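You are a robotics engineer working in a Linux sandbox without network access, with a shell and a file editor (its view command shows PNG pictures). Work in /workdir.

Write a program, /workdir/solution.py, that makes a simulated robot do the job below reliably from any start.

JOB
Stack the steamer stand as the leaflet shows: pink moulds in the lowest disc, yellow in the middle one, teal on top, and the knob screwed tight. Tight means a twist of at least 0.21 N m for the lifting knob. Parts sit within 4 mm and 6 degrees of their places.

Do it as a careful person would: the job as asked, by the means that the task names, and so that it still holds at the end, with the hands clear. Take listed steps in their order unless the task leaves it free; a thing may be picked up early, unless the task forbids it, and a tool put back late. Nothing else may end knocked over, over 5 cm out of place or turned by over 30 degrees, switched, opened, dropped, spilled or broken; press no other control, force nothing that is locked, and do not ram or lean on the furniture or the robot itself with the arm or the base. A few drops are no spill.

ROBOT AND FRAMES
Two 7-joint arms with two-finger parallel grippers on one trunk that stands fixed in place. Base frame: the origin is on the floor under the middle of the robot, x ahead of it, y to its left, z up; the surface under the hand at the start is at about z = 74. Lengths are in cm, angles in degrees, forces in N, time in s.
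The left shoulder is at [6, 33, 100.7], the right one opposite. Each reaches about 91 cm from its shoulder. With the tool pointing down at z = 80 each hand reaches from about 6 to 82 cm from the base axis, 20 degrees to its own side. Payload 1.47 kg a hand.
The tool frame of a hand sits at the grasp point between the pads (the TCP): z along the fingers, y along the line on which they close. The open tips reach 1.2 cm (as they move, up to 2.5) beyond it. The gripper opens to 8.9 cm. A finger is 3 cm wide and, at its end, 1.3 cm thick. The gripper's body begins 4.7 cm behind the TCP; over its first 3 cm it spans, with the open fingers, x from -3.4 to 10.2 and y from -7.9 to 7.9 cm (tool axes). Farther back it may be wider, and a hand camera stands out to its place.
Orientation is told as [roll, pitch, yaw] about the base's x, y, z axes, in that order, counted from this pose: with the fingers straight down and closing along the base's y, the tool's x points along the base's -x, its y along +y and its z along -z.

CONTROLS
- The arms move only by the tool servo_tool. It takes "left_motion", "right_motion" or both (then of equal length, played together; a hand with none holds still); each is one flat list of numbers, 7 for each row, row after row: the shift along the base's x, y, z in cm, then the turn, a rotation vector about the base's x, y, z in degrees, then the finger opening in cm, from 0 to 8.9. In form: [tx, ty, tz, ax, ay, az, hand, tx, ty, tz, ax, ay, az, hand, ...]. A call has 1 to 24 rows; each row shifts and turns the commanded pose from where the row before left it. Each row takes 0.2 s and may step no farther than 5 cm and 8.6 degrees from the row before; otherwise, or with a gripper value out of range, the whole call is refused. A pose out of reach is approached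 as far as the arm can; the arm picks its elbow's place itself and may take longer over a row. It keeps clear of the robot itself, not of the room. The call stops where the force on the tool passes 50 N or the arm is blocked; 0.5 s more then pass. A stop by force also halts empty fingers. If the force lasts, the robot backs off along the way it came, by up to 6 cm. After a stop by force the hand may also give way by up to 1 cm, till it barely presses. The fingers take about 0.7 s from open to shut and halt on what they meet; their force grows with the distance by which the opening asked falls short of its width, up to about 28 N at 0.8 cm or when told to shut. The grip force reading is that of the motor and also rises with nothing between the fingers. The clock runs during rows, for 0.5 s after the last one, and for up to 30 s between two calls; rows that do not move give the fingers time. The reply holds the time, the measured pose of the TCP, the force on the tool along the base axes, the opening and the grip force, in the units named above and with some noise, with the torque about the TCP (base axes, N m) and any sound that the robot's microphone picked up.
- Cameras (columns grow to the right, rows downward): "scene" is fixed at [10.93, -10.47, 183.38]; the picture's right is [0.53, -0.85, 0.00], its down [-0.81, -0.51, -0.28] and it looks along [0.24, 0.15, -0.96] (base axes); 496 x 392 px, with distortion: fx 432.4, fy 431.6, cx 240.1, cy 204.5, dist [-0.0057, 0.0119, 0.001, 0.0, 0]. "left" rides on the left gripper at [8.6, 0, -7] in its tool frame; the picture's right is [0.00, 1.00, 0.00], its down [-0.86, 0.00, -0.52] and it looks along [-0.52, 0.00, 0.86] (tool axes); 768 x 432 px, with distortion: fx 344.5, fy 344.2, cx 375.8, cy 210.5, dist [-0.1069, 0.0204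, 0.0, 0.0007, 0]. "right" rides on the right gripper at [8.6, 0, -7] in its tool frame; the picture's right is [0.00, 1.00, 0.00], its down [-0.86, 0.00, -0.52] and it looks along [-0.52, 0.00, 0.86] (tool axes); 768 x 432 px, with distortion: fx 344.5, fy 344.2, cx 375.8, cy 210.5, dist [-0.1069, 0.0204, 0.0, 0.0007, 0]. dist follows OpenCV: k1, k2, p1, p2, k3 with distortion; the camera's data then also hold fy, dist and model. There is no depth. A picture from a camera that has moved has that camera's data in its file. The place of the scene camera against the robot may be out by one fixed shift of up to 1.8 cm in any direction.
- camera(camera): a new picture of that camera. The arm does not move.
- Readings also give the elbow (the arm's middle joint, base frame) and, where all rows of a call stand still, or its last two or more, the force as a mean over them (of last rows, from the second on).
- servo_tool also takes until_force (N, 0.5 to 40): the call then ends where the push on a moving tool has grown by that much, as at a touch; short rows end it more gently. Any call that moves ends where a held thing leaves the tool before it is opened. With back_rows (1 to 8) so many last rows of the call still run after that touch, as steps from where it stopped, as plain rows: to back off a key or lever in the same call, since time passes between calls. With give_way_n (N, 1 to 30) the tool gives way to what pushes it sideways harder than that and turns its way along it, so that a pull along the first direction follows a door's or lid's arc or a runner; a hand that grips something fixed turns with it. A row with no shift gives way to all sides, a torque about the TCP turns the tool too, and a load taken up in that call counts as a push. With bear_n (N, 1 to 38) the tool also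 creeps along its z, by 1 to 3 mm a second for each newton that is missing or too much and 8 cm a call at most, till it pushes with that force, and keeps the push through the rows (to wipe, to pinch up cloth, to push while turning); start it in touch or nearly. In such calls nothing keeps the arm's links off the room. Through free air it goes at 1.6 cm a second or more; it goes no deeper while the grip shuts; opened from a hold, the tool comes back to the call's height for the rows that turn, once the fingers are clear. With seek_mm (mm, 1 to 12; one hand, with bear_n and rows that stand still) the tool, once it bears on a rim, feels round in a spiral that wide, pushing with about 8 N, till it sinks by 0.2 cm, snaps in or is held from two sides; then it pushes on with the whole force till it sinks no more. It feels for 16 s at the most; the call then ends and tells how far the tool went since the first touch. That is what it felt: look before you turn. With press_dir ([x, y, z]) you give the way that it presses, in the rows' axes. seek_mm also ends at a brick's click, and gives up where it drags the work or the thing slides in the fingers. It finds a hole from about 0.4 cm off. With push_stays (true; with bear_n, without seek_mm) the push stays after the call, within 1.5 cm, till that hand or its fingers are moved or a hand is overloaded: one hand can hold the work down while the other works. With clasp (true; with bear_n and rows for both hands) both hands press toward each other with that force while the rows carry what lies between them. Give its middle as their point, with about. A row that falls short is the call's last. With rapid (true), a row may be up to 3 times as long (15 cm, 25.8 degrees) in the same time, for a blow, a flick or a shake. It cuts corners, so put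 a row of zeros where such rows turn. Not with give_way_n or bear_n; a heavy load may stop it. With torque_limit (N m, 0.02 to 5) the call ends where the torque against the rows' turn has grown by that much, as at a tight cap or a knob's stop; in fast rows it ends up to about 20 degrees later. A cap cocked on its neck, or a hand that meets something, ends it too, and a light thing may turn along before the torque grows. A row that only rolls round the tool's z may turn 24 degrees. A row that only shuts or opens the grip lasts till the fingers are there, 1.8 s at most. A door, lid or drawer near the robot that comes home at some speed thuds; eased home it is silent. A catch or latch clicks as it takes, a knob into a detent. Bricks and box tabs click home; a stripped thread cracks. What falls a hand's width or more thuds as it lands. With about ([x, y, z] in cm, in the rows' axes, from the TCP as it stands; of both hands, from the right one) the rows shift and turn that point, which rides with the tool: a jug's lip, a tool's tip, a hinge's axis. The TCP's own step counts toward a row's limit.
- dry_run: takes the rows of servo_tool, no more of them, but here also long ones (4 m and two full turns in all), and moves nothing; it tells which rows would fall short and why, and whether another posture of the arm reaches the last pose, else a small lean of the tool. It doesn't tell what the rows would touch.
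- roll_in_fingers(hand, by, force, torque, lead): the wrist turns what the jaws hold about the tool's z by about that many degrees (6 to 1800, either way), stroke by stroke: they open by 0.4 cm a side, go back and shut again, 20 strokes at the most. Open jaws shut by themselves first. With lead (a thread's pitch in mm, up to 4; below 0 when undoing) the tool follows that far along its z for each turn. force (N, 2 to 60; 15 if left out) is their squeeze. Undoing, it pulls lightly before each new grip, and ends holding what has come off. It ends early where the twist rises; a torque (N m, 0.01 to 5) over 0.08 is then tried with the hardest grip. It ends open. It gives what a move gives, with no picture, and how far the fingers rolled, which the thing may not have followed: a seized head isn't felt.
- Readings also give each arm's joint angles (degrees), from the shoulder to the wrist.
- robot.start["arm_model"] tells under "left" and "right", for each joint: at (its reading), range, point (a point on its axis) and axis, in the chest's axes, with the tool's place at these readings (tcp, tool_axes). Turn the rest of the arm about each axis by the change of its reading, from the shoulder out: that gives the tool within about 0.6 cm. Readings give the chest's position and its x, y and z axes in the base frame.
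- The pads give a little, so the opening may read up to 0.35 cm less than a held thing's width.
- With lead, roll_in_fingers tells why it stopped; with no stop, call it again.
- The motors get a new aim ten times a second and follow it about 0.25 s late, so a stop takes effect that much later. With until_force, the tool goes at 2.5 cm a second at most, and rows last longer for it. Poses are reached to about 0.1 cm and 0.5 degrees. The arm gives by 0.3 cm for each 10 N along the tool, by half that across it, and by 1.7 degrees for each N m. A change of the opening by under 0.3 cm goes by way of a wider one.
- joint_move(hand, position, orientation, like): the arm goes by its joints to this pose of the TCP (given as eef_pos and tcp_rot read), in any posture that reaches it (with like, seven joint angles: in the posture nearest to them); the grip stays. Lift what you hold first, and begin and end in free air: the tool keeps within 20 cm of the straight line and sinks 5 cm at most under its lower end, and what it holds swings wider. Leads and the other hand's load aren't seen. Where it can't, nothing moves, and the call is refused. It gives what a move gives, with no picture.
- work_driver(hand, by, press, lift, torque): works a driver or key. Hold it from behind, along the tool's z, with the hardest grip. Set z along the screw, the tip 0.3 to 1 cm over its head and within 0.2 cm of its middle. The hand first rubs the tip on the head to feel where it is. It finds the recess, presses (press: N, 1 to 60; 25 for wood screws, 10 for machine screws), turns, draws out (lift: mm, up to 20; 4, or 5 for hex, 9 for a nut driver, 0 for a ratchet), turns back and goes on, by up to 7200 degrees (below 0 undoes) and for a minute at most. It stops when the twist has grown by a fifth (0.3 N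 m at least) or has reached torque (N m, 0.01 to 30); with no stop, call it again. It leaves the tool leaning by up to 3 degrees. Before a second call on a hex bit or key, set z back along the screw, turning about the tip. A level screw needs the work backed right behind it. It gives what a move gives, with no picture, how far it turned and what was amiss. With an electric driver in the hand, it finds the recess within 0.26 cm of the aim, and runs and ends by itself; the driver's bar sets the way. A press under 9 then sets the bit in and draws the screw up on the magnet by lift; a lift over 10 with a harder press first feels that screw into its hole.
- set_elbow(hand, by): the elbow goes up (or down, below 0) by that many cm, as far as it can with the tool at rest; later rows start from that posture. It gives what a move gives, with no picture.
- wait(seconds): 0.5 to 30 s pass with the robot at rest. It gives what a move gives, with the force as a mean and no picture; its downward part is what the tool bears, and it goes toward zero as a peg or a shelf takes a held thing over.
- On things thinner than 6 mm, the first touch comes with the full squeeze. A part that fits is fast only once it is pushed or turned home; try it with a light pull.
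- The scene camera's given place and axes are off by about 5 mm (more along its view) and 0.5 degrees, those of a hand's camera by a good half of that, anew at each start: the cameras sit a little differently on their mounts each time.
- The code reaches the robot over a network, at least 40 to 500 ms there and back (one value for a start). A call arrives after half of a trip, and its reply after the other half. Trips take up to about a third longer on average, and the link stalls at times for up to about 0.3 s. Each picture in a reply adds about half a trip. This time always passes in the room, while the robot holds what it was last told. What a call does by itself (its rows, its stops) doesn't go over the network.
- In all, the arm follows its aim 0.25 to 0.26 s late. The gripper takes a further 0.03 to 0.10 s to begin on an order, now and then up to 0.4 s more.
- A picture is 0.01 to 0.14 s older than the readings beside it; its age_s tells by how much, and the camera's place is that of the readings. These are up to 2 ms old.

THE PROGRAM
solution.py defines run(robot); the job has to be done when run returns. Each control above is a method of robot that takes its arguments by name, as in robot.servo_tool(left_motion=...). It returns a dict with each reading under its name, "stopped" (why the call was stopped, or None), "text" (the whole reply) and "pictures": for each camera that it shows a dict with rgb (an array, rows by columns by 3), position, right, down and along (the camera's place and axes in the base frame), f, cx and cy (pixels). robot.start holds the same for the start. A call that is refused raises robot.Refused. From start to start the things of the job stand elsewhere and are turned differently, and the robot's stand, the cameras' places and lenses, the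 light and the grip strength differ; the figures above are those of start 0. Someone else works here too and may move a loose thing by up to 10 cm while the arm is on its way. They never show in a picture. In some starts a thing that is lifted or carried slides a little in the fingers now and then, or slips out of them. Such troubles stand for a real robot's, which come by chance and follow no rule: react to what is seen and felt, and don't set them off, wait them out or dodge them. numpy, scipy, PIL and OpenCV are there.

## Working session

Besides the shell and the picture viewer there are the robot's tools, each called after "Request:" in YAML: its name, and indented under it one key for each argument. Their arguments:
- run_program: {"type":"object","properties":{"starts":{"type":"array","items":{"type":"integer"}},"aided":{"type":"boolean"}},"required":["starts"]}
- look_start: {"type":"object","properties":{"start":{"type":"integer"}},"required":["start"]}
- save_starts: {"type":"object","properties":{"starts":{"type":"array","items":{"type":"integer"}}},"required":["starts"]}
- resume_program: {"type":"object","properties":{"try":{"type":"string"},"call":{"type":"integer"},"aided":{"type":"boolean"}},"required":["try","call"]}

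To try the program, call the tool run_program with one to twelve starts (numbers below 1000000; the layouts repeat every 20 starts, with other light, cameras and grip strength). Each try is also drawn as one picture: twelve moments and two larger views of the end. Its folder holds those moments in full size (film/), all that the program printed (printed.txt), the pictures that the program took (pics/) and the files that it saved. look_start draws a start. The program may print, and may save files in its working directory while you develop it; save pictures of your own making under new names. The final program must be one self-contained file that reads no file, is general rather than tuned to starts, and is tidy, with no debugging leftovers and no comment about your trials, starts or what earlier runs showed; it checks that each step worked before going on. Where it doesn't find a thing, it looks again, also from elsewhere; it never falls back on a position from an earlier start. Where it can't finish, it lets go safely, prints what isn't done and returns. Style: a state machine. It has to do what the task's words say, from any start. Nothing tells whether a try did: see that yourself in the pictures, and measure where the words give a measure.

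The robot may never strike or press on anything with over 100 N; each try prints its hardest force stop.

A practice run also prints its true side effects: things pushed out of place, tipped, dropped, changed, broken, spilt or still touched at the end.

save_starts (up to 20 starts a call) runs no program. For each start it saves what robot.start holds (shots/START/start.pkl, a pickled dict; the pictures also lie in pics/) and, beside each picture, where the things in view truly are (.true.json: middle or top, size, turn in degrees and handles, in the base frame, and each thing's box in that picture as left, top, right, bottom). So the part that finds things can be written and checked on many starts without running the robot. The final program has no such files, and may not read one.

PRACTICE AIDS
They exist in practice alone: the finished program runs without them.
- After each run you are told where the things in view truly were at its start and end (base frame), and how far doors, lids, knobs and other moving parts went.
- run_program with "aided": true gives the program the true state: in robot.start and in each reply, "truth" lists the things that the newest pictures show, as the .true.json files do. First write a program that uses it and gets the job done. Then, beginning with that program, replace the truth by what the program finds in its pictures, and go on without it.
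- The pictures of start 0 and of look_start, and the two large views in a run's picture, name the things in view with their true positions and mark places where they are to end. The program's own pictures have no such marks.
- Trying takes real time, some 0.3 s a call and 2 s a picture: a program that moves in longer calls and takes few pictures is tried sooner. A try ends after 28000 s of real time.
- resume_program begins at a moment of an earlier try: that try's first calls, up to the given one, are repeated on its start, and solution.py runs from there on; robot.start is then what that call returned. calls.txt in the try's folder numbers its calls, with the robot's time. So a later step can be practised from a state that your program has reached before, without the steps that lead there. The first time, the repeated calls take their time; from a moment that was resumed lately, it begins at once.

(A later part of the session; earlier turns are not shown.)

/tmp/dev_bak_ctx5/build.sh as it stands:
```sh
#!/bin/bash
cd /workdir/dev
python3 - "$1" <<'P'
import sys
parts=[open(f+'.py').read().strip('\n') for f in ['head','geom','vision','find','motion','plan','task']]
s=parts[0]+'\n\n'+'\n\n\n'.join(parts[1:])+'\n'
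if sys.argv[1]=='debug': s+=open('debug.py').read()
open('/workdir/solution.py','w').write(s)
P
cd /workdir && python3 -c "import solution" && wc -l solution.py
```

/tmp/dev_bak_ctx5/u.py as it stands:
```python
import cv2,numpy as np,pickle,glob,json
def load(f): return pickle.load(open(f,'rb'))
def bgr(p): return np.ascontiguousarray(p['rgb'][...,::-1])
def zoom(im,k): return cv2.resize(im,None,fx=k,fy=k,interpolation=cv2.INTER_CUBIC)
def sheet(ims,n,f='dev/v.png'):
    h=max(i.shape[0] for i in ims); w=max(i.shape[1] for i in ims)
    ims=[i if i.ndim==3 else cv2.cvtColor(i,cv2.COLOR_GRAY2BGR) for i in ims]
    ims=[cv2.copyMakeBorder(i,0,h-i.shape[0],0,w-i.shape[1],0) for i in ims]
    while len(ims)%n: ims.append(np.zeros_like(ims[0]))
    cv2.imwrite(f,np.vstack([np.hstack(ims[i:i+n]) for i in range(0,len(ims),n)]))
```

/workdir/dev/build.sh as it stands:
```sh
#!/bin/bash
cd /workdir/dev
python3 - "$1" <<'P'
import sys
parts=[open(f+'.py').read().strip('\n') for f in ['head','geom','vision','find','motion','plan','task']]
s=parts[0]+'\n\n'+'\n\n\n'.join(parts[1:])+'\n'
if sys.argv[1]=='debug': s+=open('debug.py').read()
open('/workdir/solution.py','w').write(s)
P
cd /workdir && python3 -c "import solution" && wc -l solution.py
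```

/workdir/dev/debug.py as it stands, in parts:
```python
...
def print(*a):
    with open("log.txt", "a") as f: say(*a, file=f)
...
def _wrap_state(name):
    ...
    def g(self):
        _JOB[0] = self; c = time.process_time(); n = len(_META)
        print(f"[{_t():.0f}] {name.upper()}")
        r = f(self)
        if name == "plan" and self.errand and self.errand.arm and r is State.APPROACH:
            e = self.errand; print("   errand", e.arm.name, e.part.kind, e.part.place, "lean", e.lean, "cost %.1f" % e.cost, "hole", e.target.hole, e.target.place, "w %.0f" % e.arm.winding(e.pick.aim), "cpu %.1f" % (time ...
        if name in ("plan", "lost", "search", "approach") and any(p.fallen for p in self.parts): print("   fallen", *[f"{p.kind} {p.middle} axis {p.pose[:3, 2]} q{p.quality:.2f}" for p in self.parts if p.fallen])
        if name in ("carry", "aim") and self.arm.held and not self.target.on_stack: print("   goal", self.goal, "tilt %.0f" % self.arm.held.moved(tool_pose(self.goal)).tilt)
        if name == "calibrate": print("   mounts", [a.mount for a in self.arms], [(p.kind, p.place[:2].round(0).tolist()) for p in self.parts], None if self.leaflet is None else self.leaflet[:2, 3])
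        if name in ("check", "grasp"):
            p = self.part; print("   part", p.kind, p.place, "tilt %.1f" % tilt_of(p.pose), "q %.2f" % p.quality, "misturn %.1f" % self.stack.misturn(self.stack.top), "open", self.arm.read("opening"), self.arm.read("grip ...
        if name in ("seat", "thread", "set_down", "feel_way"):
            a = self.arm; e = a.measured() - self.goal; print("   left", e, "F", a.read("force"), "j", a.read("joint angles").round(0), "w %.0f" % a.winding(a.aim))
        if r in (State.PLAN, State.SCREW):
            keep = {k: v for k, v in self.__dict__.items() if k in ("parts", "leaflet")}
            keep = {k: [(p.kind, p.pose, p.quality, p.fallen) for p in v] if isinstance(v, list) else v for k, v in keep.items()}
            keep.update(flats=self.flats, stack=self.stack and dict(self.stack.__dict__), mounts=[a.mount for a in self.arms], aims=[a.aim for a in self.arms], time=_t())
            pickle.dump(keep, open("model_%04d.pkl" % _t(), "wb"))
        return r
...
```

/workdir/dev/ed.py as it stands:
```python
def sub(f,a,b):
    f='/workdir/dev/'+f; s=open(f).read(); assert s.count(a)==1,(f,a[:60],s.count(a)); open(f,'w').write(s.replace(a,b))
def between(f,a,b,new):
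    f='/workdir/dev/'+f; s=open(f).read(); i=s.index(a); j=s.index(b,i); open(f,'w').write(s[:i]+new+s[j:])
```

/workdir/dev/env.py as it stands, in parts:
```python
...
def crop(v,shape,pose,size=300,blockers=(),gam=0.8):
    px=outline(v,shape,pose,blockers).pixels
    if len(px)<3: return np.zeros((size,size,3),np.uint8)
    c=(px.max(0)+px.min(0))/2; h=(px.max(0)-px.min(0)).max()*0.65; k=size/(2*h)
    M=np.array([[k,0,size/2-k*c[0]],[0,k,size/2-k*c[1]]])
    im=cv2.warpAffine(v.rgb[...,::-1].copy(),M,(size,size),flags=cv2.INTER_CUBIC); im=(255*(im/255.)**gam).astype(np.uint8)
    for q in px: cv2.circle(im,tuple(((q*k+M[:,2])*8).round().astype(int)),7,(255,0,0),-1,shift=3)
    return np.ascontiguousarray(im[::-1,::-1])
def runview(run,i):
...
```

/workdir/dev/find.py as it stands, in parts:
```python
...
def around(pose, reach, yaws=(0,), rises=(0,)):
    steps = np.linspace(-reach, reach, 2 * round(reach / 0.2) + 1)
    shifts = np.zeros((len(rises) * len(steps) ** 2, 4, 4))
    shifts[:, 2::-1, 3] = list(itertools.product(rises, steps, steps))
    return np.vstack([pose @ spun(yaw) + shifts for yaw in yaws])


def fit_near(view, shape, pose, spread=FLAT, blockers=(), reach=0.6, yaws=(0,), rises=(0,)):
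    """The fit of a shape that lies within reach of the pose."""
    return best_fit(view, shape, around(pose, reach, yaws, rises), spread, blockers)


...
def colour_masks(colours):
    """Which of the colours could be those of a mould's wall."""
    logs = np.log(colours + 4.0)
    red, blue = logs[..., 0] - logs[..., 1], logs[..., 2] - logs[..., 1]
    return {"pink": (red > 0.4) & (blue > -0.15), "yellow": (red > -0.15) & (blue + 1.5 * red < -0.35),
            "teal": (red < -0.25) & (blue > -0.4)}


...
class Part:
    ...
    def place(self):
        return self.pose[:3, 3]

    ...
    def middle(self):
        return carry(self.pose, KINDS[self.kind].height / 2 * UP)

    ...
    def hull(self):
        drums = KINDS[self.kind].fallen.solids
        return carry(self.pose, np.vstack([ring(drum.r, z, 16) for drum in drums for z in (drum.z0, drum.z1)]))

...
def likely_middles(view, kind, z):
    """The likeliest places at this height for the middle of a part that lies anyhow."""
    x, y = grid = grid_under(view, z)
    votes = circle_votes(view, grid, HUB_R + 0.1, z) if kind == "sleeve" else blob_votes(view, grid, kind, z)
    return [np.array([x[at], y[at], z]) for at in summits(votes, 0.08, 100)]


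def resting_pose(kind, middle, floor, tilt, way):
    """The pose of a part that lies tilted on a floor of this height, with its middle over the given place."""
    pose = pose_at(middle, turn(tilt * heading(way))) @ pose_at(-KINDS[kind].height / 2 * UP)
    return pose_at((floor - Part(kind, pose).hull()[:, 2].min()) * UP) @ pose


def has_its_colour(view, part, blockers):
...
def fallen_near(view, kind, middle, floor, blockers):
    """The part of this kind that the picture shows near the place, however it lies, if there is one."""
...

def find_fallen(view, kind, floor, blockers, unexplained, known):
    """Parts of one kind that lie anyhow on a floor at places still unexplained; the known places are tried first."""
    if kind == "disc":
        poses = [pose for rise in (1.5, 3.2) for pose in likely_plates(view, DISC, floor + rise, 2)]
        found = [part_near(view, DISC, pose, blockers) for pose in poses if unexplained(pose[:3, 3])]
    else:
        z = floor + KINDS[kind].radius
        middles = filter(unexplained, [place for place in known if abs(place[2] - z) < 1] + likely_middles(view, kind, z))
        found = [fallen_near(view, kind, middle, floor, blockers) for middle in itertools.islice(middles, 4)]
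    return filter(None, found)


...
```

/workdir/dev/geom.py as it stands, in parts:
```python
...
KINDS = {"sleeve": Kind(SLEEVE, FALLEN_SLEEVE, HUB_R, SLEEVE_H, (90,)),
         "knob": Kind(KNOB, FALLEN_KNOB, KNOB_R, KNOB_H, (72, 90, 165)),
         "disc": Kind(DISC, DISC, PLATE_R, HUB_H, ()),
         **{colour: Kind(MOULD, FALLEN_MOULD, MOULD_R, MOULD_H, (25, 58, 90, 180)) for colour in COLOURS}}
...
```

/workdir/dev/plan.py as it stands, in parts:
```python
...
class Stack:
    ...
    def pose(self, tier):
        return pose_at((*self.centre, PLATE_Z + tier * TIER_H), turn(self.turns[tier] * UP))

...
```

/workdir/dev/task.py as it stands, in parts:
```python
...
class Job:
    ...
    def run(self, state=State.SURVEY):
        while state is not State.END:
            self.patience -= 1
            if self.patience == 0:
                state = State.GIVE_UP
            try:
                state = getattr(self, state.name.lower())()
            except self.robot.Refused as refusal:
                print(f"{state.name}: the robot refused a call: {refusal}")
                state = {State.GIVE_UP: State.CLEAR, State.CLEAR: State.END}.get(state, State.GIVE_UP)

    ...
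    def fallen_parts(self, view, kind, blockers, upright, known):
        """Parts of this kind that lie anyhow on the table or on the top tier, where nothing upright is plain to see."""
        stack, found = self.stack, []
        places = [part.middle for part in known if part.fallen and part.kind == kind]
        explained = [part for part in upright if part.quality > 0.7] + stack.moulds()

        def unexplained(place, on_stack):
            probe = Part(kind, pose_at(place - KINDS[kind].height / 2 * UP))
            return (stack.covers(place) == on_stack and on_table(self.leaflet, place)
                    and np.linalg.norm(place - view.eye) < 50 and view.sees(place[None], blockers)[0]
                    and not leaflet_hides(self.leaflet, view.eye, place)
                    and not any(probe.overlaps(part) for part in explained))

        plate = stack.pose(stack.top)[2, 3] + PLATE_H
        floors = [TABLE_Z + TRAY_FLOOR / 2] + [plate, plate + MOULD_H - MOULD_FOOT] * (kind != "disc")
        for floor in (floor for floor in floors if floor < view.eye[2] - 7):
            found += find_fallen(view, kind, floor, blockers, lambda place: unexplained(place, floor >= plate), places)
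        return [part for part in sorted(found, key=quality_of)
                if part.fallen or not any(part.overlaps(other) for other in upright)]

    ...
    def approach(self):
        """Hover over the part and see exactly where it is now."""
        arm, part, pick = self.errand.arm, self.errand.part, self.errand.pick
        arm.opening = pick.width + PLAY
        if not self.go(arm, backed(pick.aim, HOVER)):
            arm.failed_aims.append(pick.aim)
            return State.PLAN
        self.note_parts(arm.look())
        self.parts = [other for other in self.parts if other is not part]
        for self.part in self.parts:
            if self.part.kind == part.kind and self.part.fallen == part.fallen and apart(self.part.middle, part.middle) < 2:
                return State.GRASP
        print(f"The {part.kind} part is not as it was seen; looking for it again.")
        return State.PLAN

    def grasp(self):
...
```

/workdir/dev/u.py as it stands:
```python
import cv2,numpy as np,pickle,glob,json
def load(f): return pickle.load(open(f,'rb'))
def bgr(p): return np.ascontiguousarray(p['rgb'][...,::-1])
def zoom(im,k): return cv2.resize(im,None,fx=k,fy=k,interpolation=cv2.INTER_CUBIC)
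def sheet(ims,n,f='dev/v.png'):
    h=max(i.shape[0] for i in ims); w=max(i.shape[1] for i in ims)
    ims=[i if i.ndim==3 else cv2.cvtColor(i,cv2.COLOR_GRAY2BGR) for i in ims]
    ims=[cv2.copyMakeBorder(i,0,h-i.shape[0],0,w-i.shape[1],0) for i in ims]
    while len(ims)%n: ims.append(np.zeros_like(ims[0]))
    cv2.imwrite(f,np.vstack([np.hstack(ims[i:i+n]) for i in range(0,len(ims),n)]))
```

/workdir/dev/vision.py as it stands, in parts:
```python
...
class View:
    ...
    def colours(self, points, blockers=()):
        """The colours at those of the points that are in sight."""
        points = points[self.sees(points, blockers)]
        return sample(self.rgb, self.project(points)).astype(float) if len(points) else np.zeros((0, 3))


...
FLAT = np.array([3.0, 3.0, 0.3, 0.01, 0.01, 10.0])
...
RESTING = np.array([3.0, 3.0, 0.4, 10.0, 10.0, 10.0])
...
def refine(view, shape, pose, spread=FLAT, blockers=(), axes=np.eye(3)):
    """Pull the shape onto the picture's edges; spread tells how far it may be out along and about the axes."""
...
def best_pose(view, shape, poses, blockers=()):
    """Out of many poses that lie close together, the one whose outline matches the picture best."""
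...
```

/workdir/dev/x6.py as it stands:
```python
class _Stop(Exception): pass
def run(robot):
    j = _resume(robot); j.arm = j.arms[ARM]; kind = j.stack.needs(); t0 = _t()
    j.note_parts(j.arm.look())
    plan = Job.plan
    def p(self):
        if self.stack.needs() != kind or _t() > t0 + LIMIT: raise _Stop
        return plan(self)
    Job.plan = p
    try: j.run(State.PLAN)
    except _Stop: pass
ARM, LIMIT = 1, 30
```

View /workdir/dev/v.png

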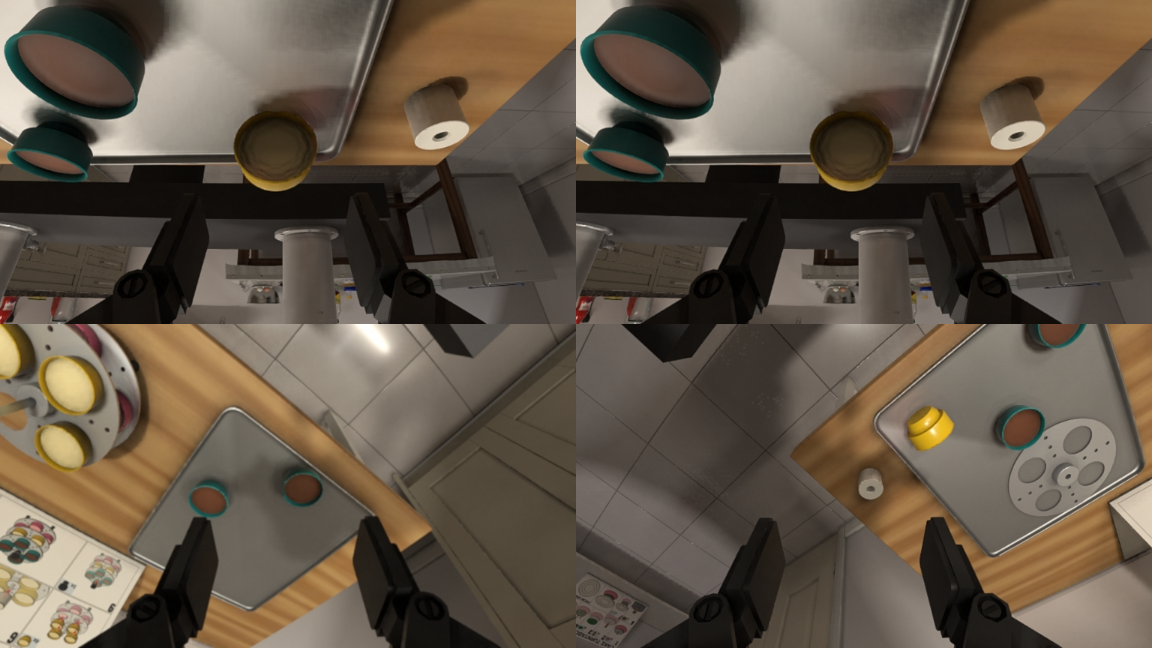

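```bash
cd /workdir/dev; cat > t17.py <<'E'
from env import *
v=runview('028_start58',2)
kind='yellow'; mid=np.array([42.3,-27.2,76.9]); floor=74.2
shape=KINDS[kind].fallen
poses = [resting_pose(kind, mid, floor, tilt, way) for tilt in (0, *KINDS[kind].rests) for way in range(0, 360 if 0 < tilt < 180 else 1, 15)]
starts = sorted((best_pose(v, shape, around(pose, 1.0)) for pose in poses), key=evidence_of)
ims=[]
for s in starts[-8:]:
    f=refine(v,shape,s.pose,RESTING); p=Part(kind,f.pose,f.quality,True)
    print(p.middle,f.pose[:3,2],'q %.2f sh %.2f n %d'%(f.quality,f.share,f.count),has_its_colour(v,p,()))
    ims.append(crop(v,shape,f.pose,240))
true=resting_pose(kind,mid,floor+.1,88,90)
for sp in (RESTING,FLAT):
  f=refine(v,shape,true,sp); p=Part(kind,f.pose,f.quality,True); print('known',p.middle,f.pose[:3,2],'q %.2f sh %.2f n %d'%(f.quality,f.share,f.count),has_its_colour(v,p,()))
  ims.append(crop(v,shape,f.pose,240))
c=v.colours(p.hull()*0.9+p.middle*0.1); print(len(c),colour_masks(c)[kind].mean(), np.median(c,0))
sheet(ims,5,'v.png')
print(v.eye)
E
python3 t17.py
```

```text
[ 42.62 -26.81  76.58] [ 0.63 -0.58  0.52] q 0.55 sh 1.00 n 83 False
[ 42.65 -27.53  76.57] [0.69 0.39 0.61] q 0.64 sh 1.00 n 82 False
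[ 42.64 -26.88  76.57] [ 0.73 -0.34  0.6 ] q 0.66 sh 1.00 n 81 False
[ 43.52 -27.44  76.86] [-0.97  0.23 -0.02] q 0.52 sh 1.00 n 111 False
[ 42.78 -26.92  76.65] [ 0.77 -0.28  0.57] q 0.71 sh 1.00 n 79 False
[ 43.71 -27.19  77.01] [-0.99 -0.02 -0.13] q 0.55 sh 1.00 n 119 False
[ 43.35 -26.94  76.79] [-0.98 -0.21 -0.02] q 0.50 sh 1.00 n 111 False
[ 42.48 -27.21  76.98] [1.   0.01 0.03] q 0.84 sh 1.00 n 83 False
known [ 42.48 -27.21  76.98] [1.   0.01 0.03] q 0.84 sh 1.00 n 83 False
known [ 42.47 -27.2   76.97] [1.   0.01 0.03] q 0.84 sh 1.00 n 83 False
64 0.296875 [63. 50. 30.]
[ 57.95 -27.33  85.82]
```

View /workdir/dev/v.png

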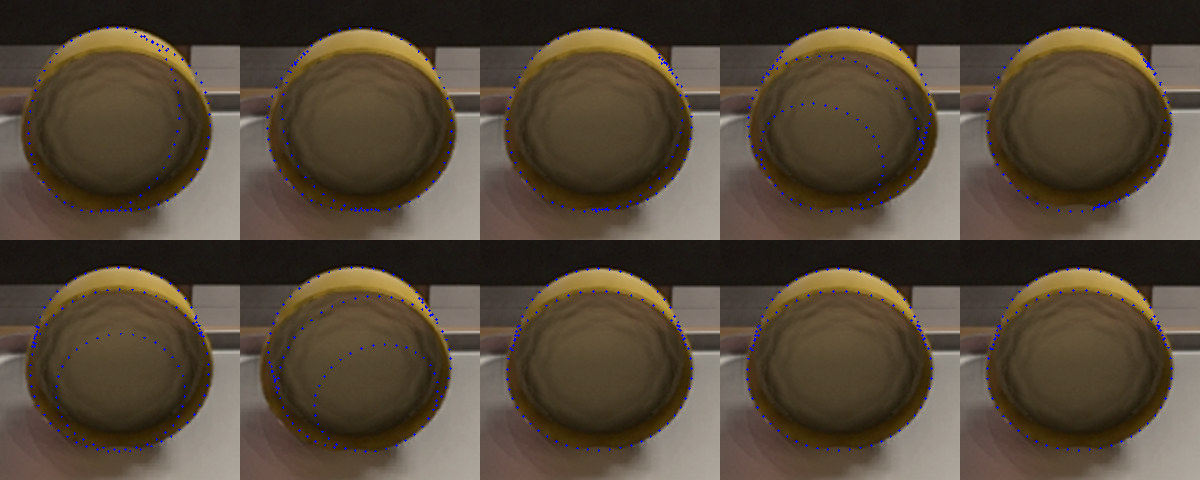

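```bash
cd /workdir/dev; python3 - <<'E'
from ed import *
sub('find.py','''def find_fallen(view, kind, floor, blockers, unexplained, known):''','''def fallen_again(view, part, blockers):
    """A fallen part as the picture shows it now, if it still lies as it did."""
    fit = fit_near(view, part.shape, part.pose, RESTING, blockers, 0.8)
    return replace(part, pose=fit.pose, quality=fit.quality) if fit.quality > 0.72 and fit.share > 0.5 else None


def find_fallen(view, kind, floor, blockers, unexplained, known):''')
sub('find.py','''        middles = filter(unexplained, [place for place in known if abs(place[2] - z) < 1] + likely_middles(view, kind, z))
        found = [fallen_near(view, kind, middle, floor, blockers) for middle in itertools.islice(middles, 4)]
''','''        known = [part for part in known if abs(part.middle[2] - z) < 1.4 and unexplained(part.middle)]
        middles = itertools.chain((part.middle for part in known), filter(unexplained, likely_middles(view, kind, z)))
        found = [fallen_near(view, kind, middle, floor, blockers) for middle in itertools.islice(middles, 4)]
        found += [fallen_again(view, part, blockers) for part in known]
''')
sub('find.py','''at places still unexplained; the known places are tried first.''','''at places still unexplained; the known ones are tried first.''')
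sub('task.py','''        places = [part.middle for part in known if part.fallen and part.kind == kind]
''','''        known = [part for part in known if part.fallen and part.kind == kind]
''')
sub('task.py','''floor >= plate), places)''','''floor >= plate), known)''')
sub('task.py','''        print(f"The {part.kind} part is not as it was seen; looking for it again.")
''','''        print(f"The {part.kind} part is not as it was seen; looking for it again.")
        arm.failed_aims.append(pick.aim)
''')
E
cd ..; sed -i 's/^ARM, LIMIT = .*/ARM, LIMIT = 1, 200/' dev/x6.py; python3 dev/mkres.py runs/027_start58/model_0687.pkl dev/x6.py
```

```text
1940 solution.py
```

Request:
resume_program:
  try: "027_start58"
  call: 316

```text
start 58: the program ran to its end; ended at 785 s after 50 calls; force stops 0; side effects: none; picture: runs/029_start58/film.png
truly, at the start (base frame, cm): steamer stand middle [49.0, 11.7, 81.0], turned 144.0 degrees; pink cake mould middle [55.3, 59.4, 75.6], turned -44.0 degrees; pink cake mould middle [51.5, 41.5, 76.0], turned -90.0 degrees; pink cake mould middle [42.1, -27.0, 76.0], turned -88.0 degrees; pink cake mould middle [49.8, -9.6, 76.0], turned -88.0 degrees; spacer sleeve middle [63.2, 50.6, 75.9], turned -170.0 degrees; steamer disc middle [64.0, 38.7, 75.2], turned -90.0 degrees; yellow cake mould middle [43.3, 32.9, 76.0], turned -90.0 degrees; yellow cake mould middle [51.5, 50.1, 76.0], turned -90.0 degrees; yellow cake mould middle [41.9, -18.4, 76.0], turned -88.0 degrees; yellow cake mould middle [50.6, -28.9, 76.0], turned 1.0 degrees; spacer sleeve middle [44.9, -37.7, 75.5], turned 10.0 degrees; steamer disc middle [62.5, -15.0, 75.2], turned -88.0 degrees; teal cake mould middle [41.9, 41.4, 76.0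], turned -179.0 degrees; teal cake mould middle [51.5, 32.9, 76.0], turned -90.0 degrees; teal cake mould middle [41.6, -9.8, 76.0], turned -88.0 degrees
truly, at the end (base frame, cm): steamer stand middle [49.0, 11.7, 81.0], turned 144.0 degrees; pink cake mould middle [54.0, 12.6, 76.7], turned -50.0 degrees; pink cake mould middle [48.1, 16.8, 76.7], turned -81.0 degrees; pink cake mould middle [49.8, 6.5, 76.7], turned -125.0 degrees; steamer disc middle [49.0, 11.7, 81.4], turned -81.0 degrees; yellow cake mould middle [53.3, 8.7, 81.3], turned 130.0 degrees; yellow cake mould middle [52.0, 16.0, 81.3], turned -96.0 degrees; yellow cake mould middle [44.9, 14.7, 81.3], turned -48.0 degrees; yellow cake mould middle [46.0, 7.6, 81.3], turned -6.0 degrees; spacer sleeve middle [44.9, -37.7, 75.5], turned 10.0 degrees; steamer disc middle [62.5, -15.0, 75.2], turned -88.0 degrees; teal cake mould middle [41.8, 41.5, 76.0], turned -179.0 degrees; teal cake mould middle [51.5, 32.9, 76.0], turned -90.0 degrees; teal cake mould middle [41.6, -9.8, 76.0], turned -88.0 degrees; teal cake mould middle [50.1, -18.2, 76.0], turned -88.0 degrees; lifting knob middle [75.9, -37.8, 75.6], turned -16.0 degrees
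```

```bash
cd /workdir/dev; python3 - <<'E'
from ed import *
sub('task.py','''            except self.robot.Refused as refusal:
                print(f"{state.name}: the robot refused a call: {refusal}")
''','''            except (self.robot.Refused, ValueError, ArithmeticError, LookupError, cv2.error) as error:
                print(f"{state.name} failed: {error!r}")
''')
sub('debug.py','''        r = f(self)
''','''        try: r = f(self)
        except Exception as e:
            import traceback
            if type(e).__name__ != "_Stop": print(traceback.format_exc())
            raise
''')
E
cd ..; dev/build.sh debug; cp solution.py dev/sol_030.py
```

```text
1944 solution.py
```

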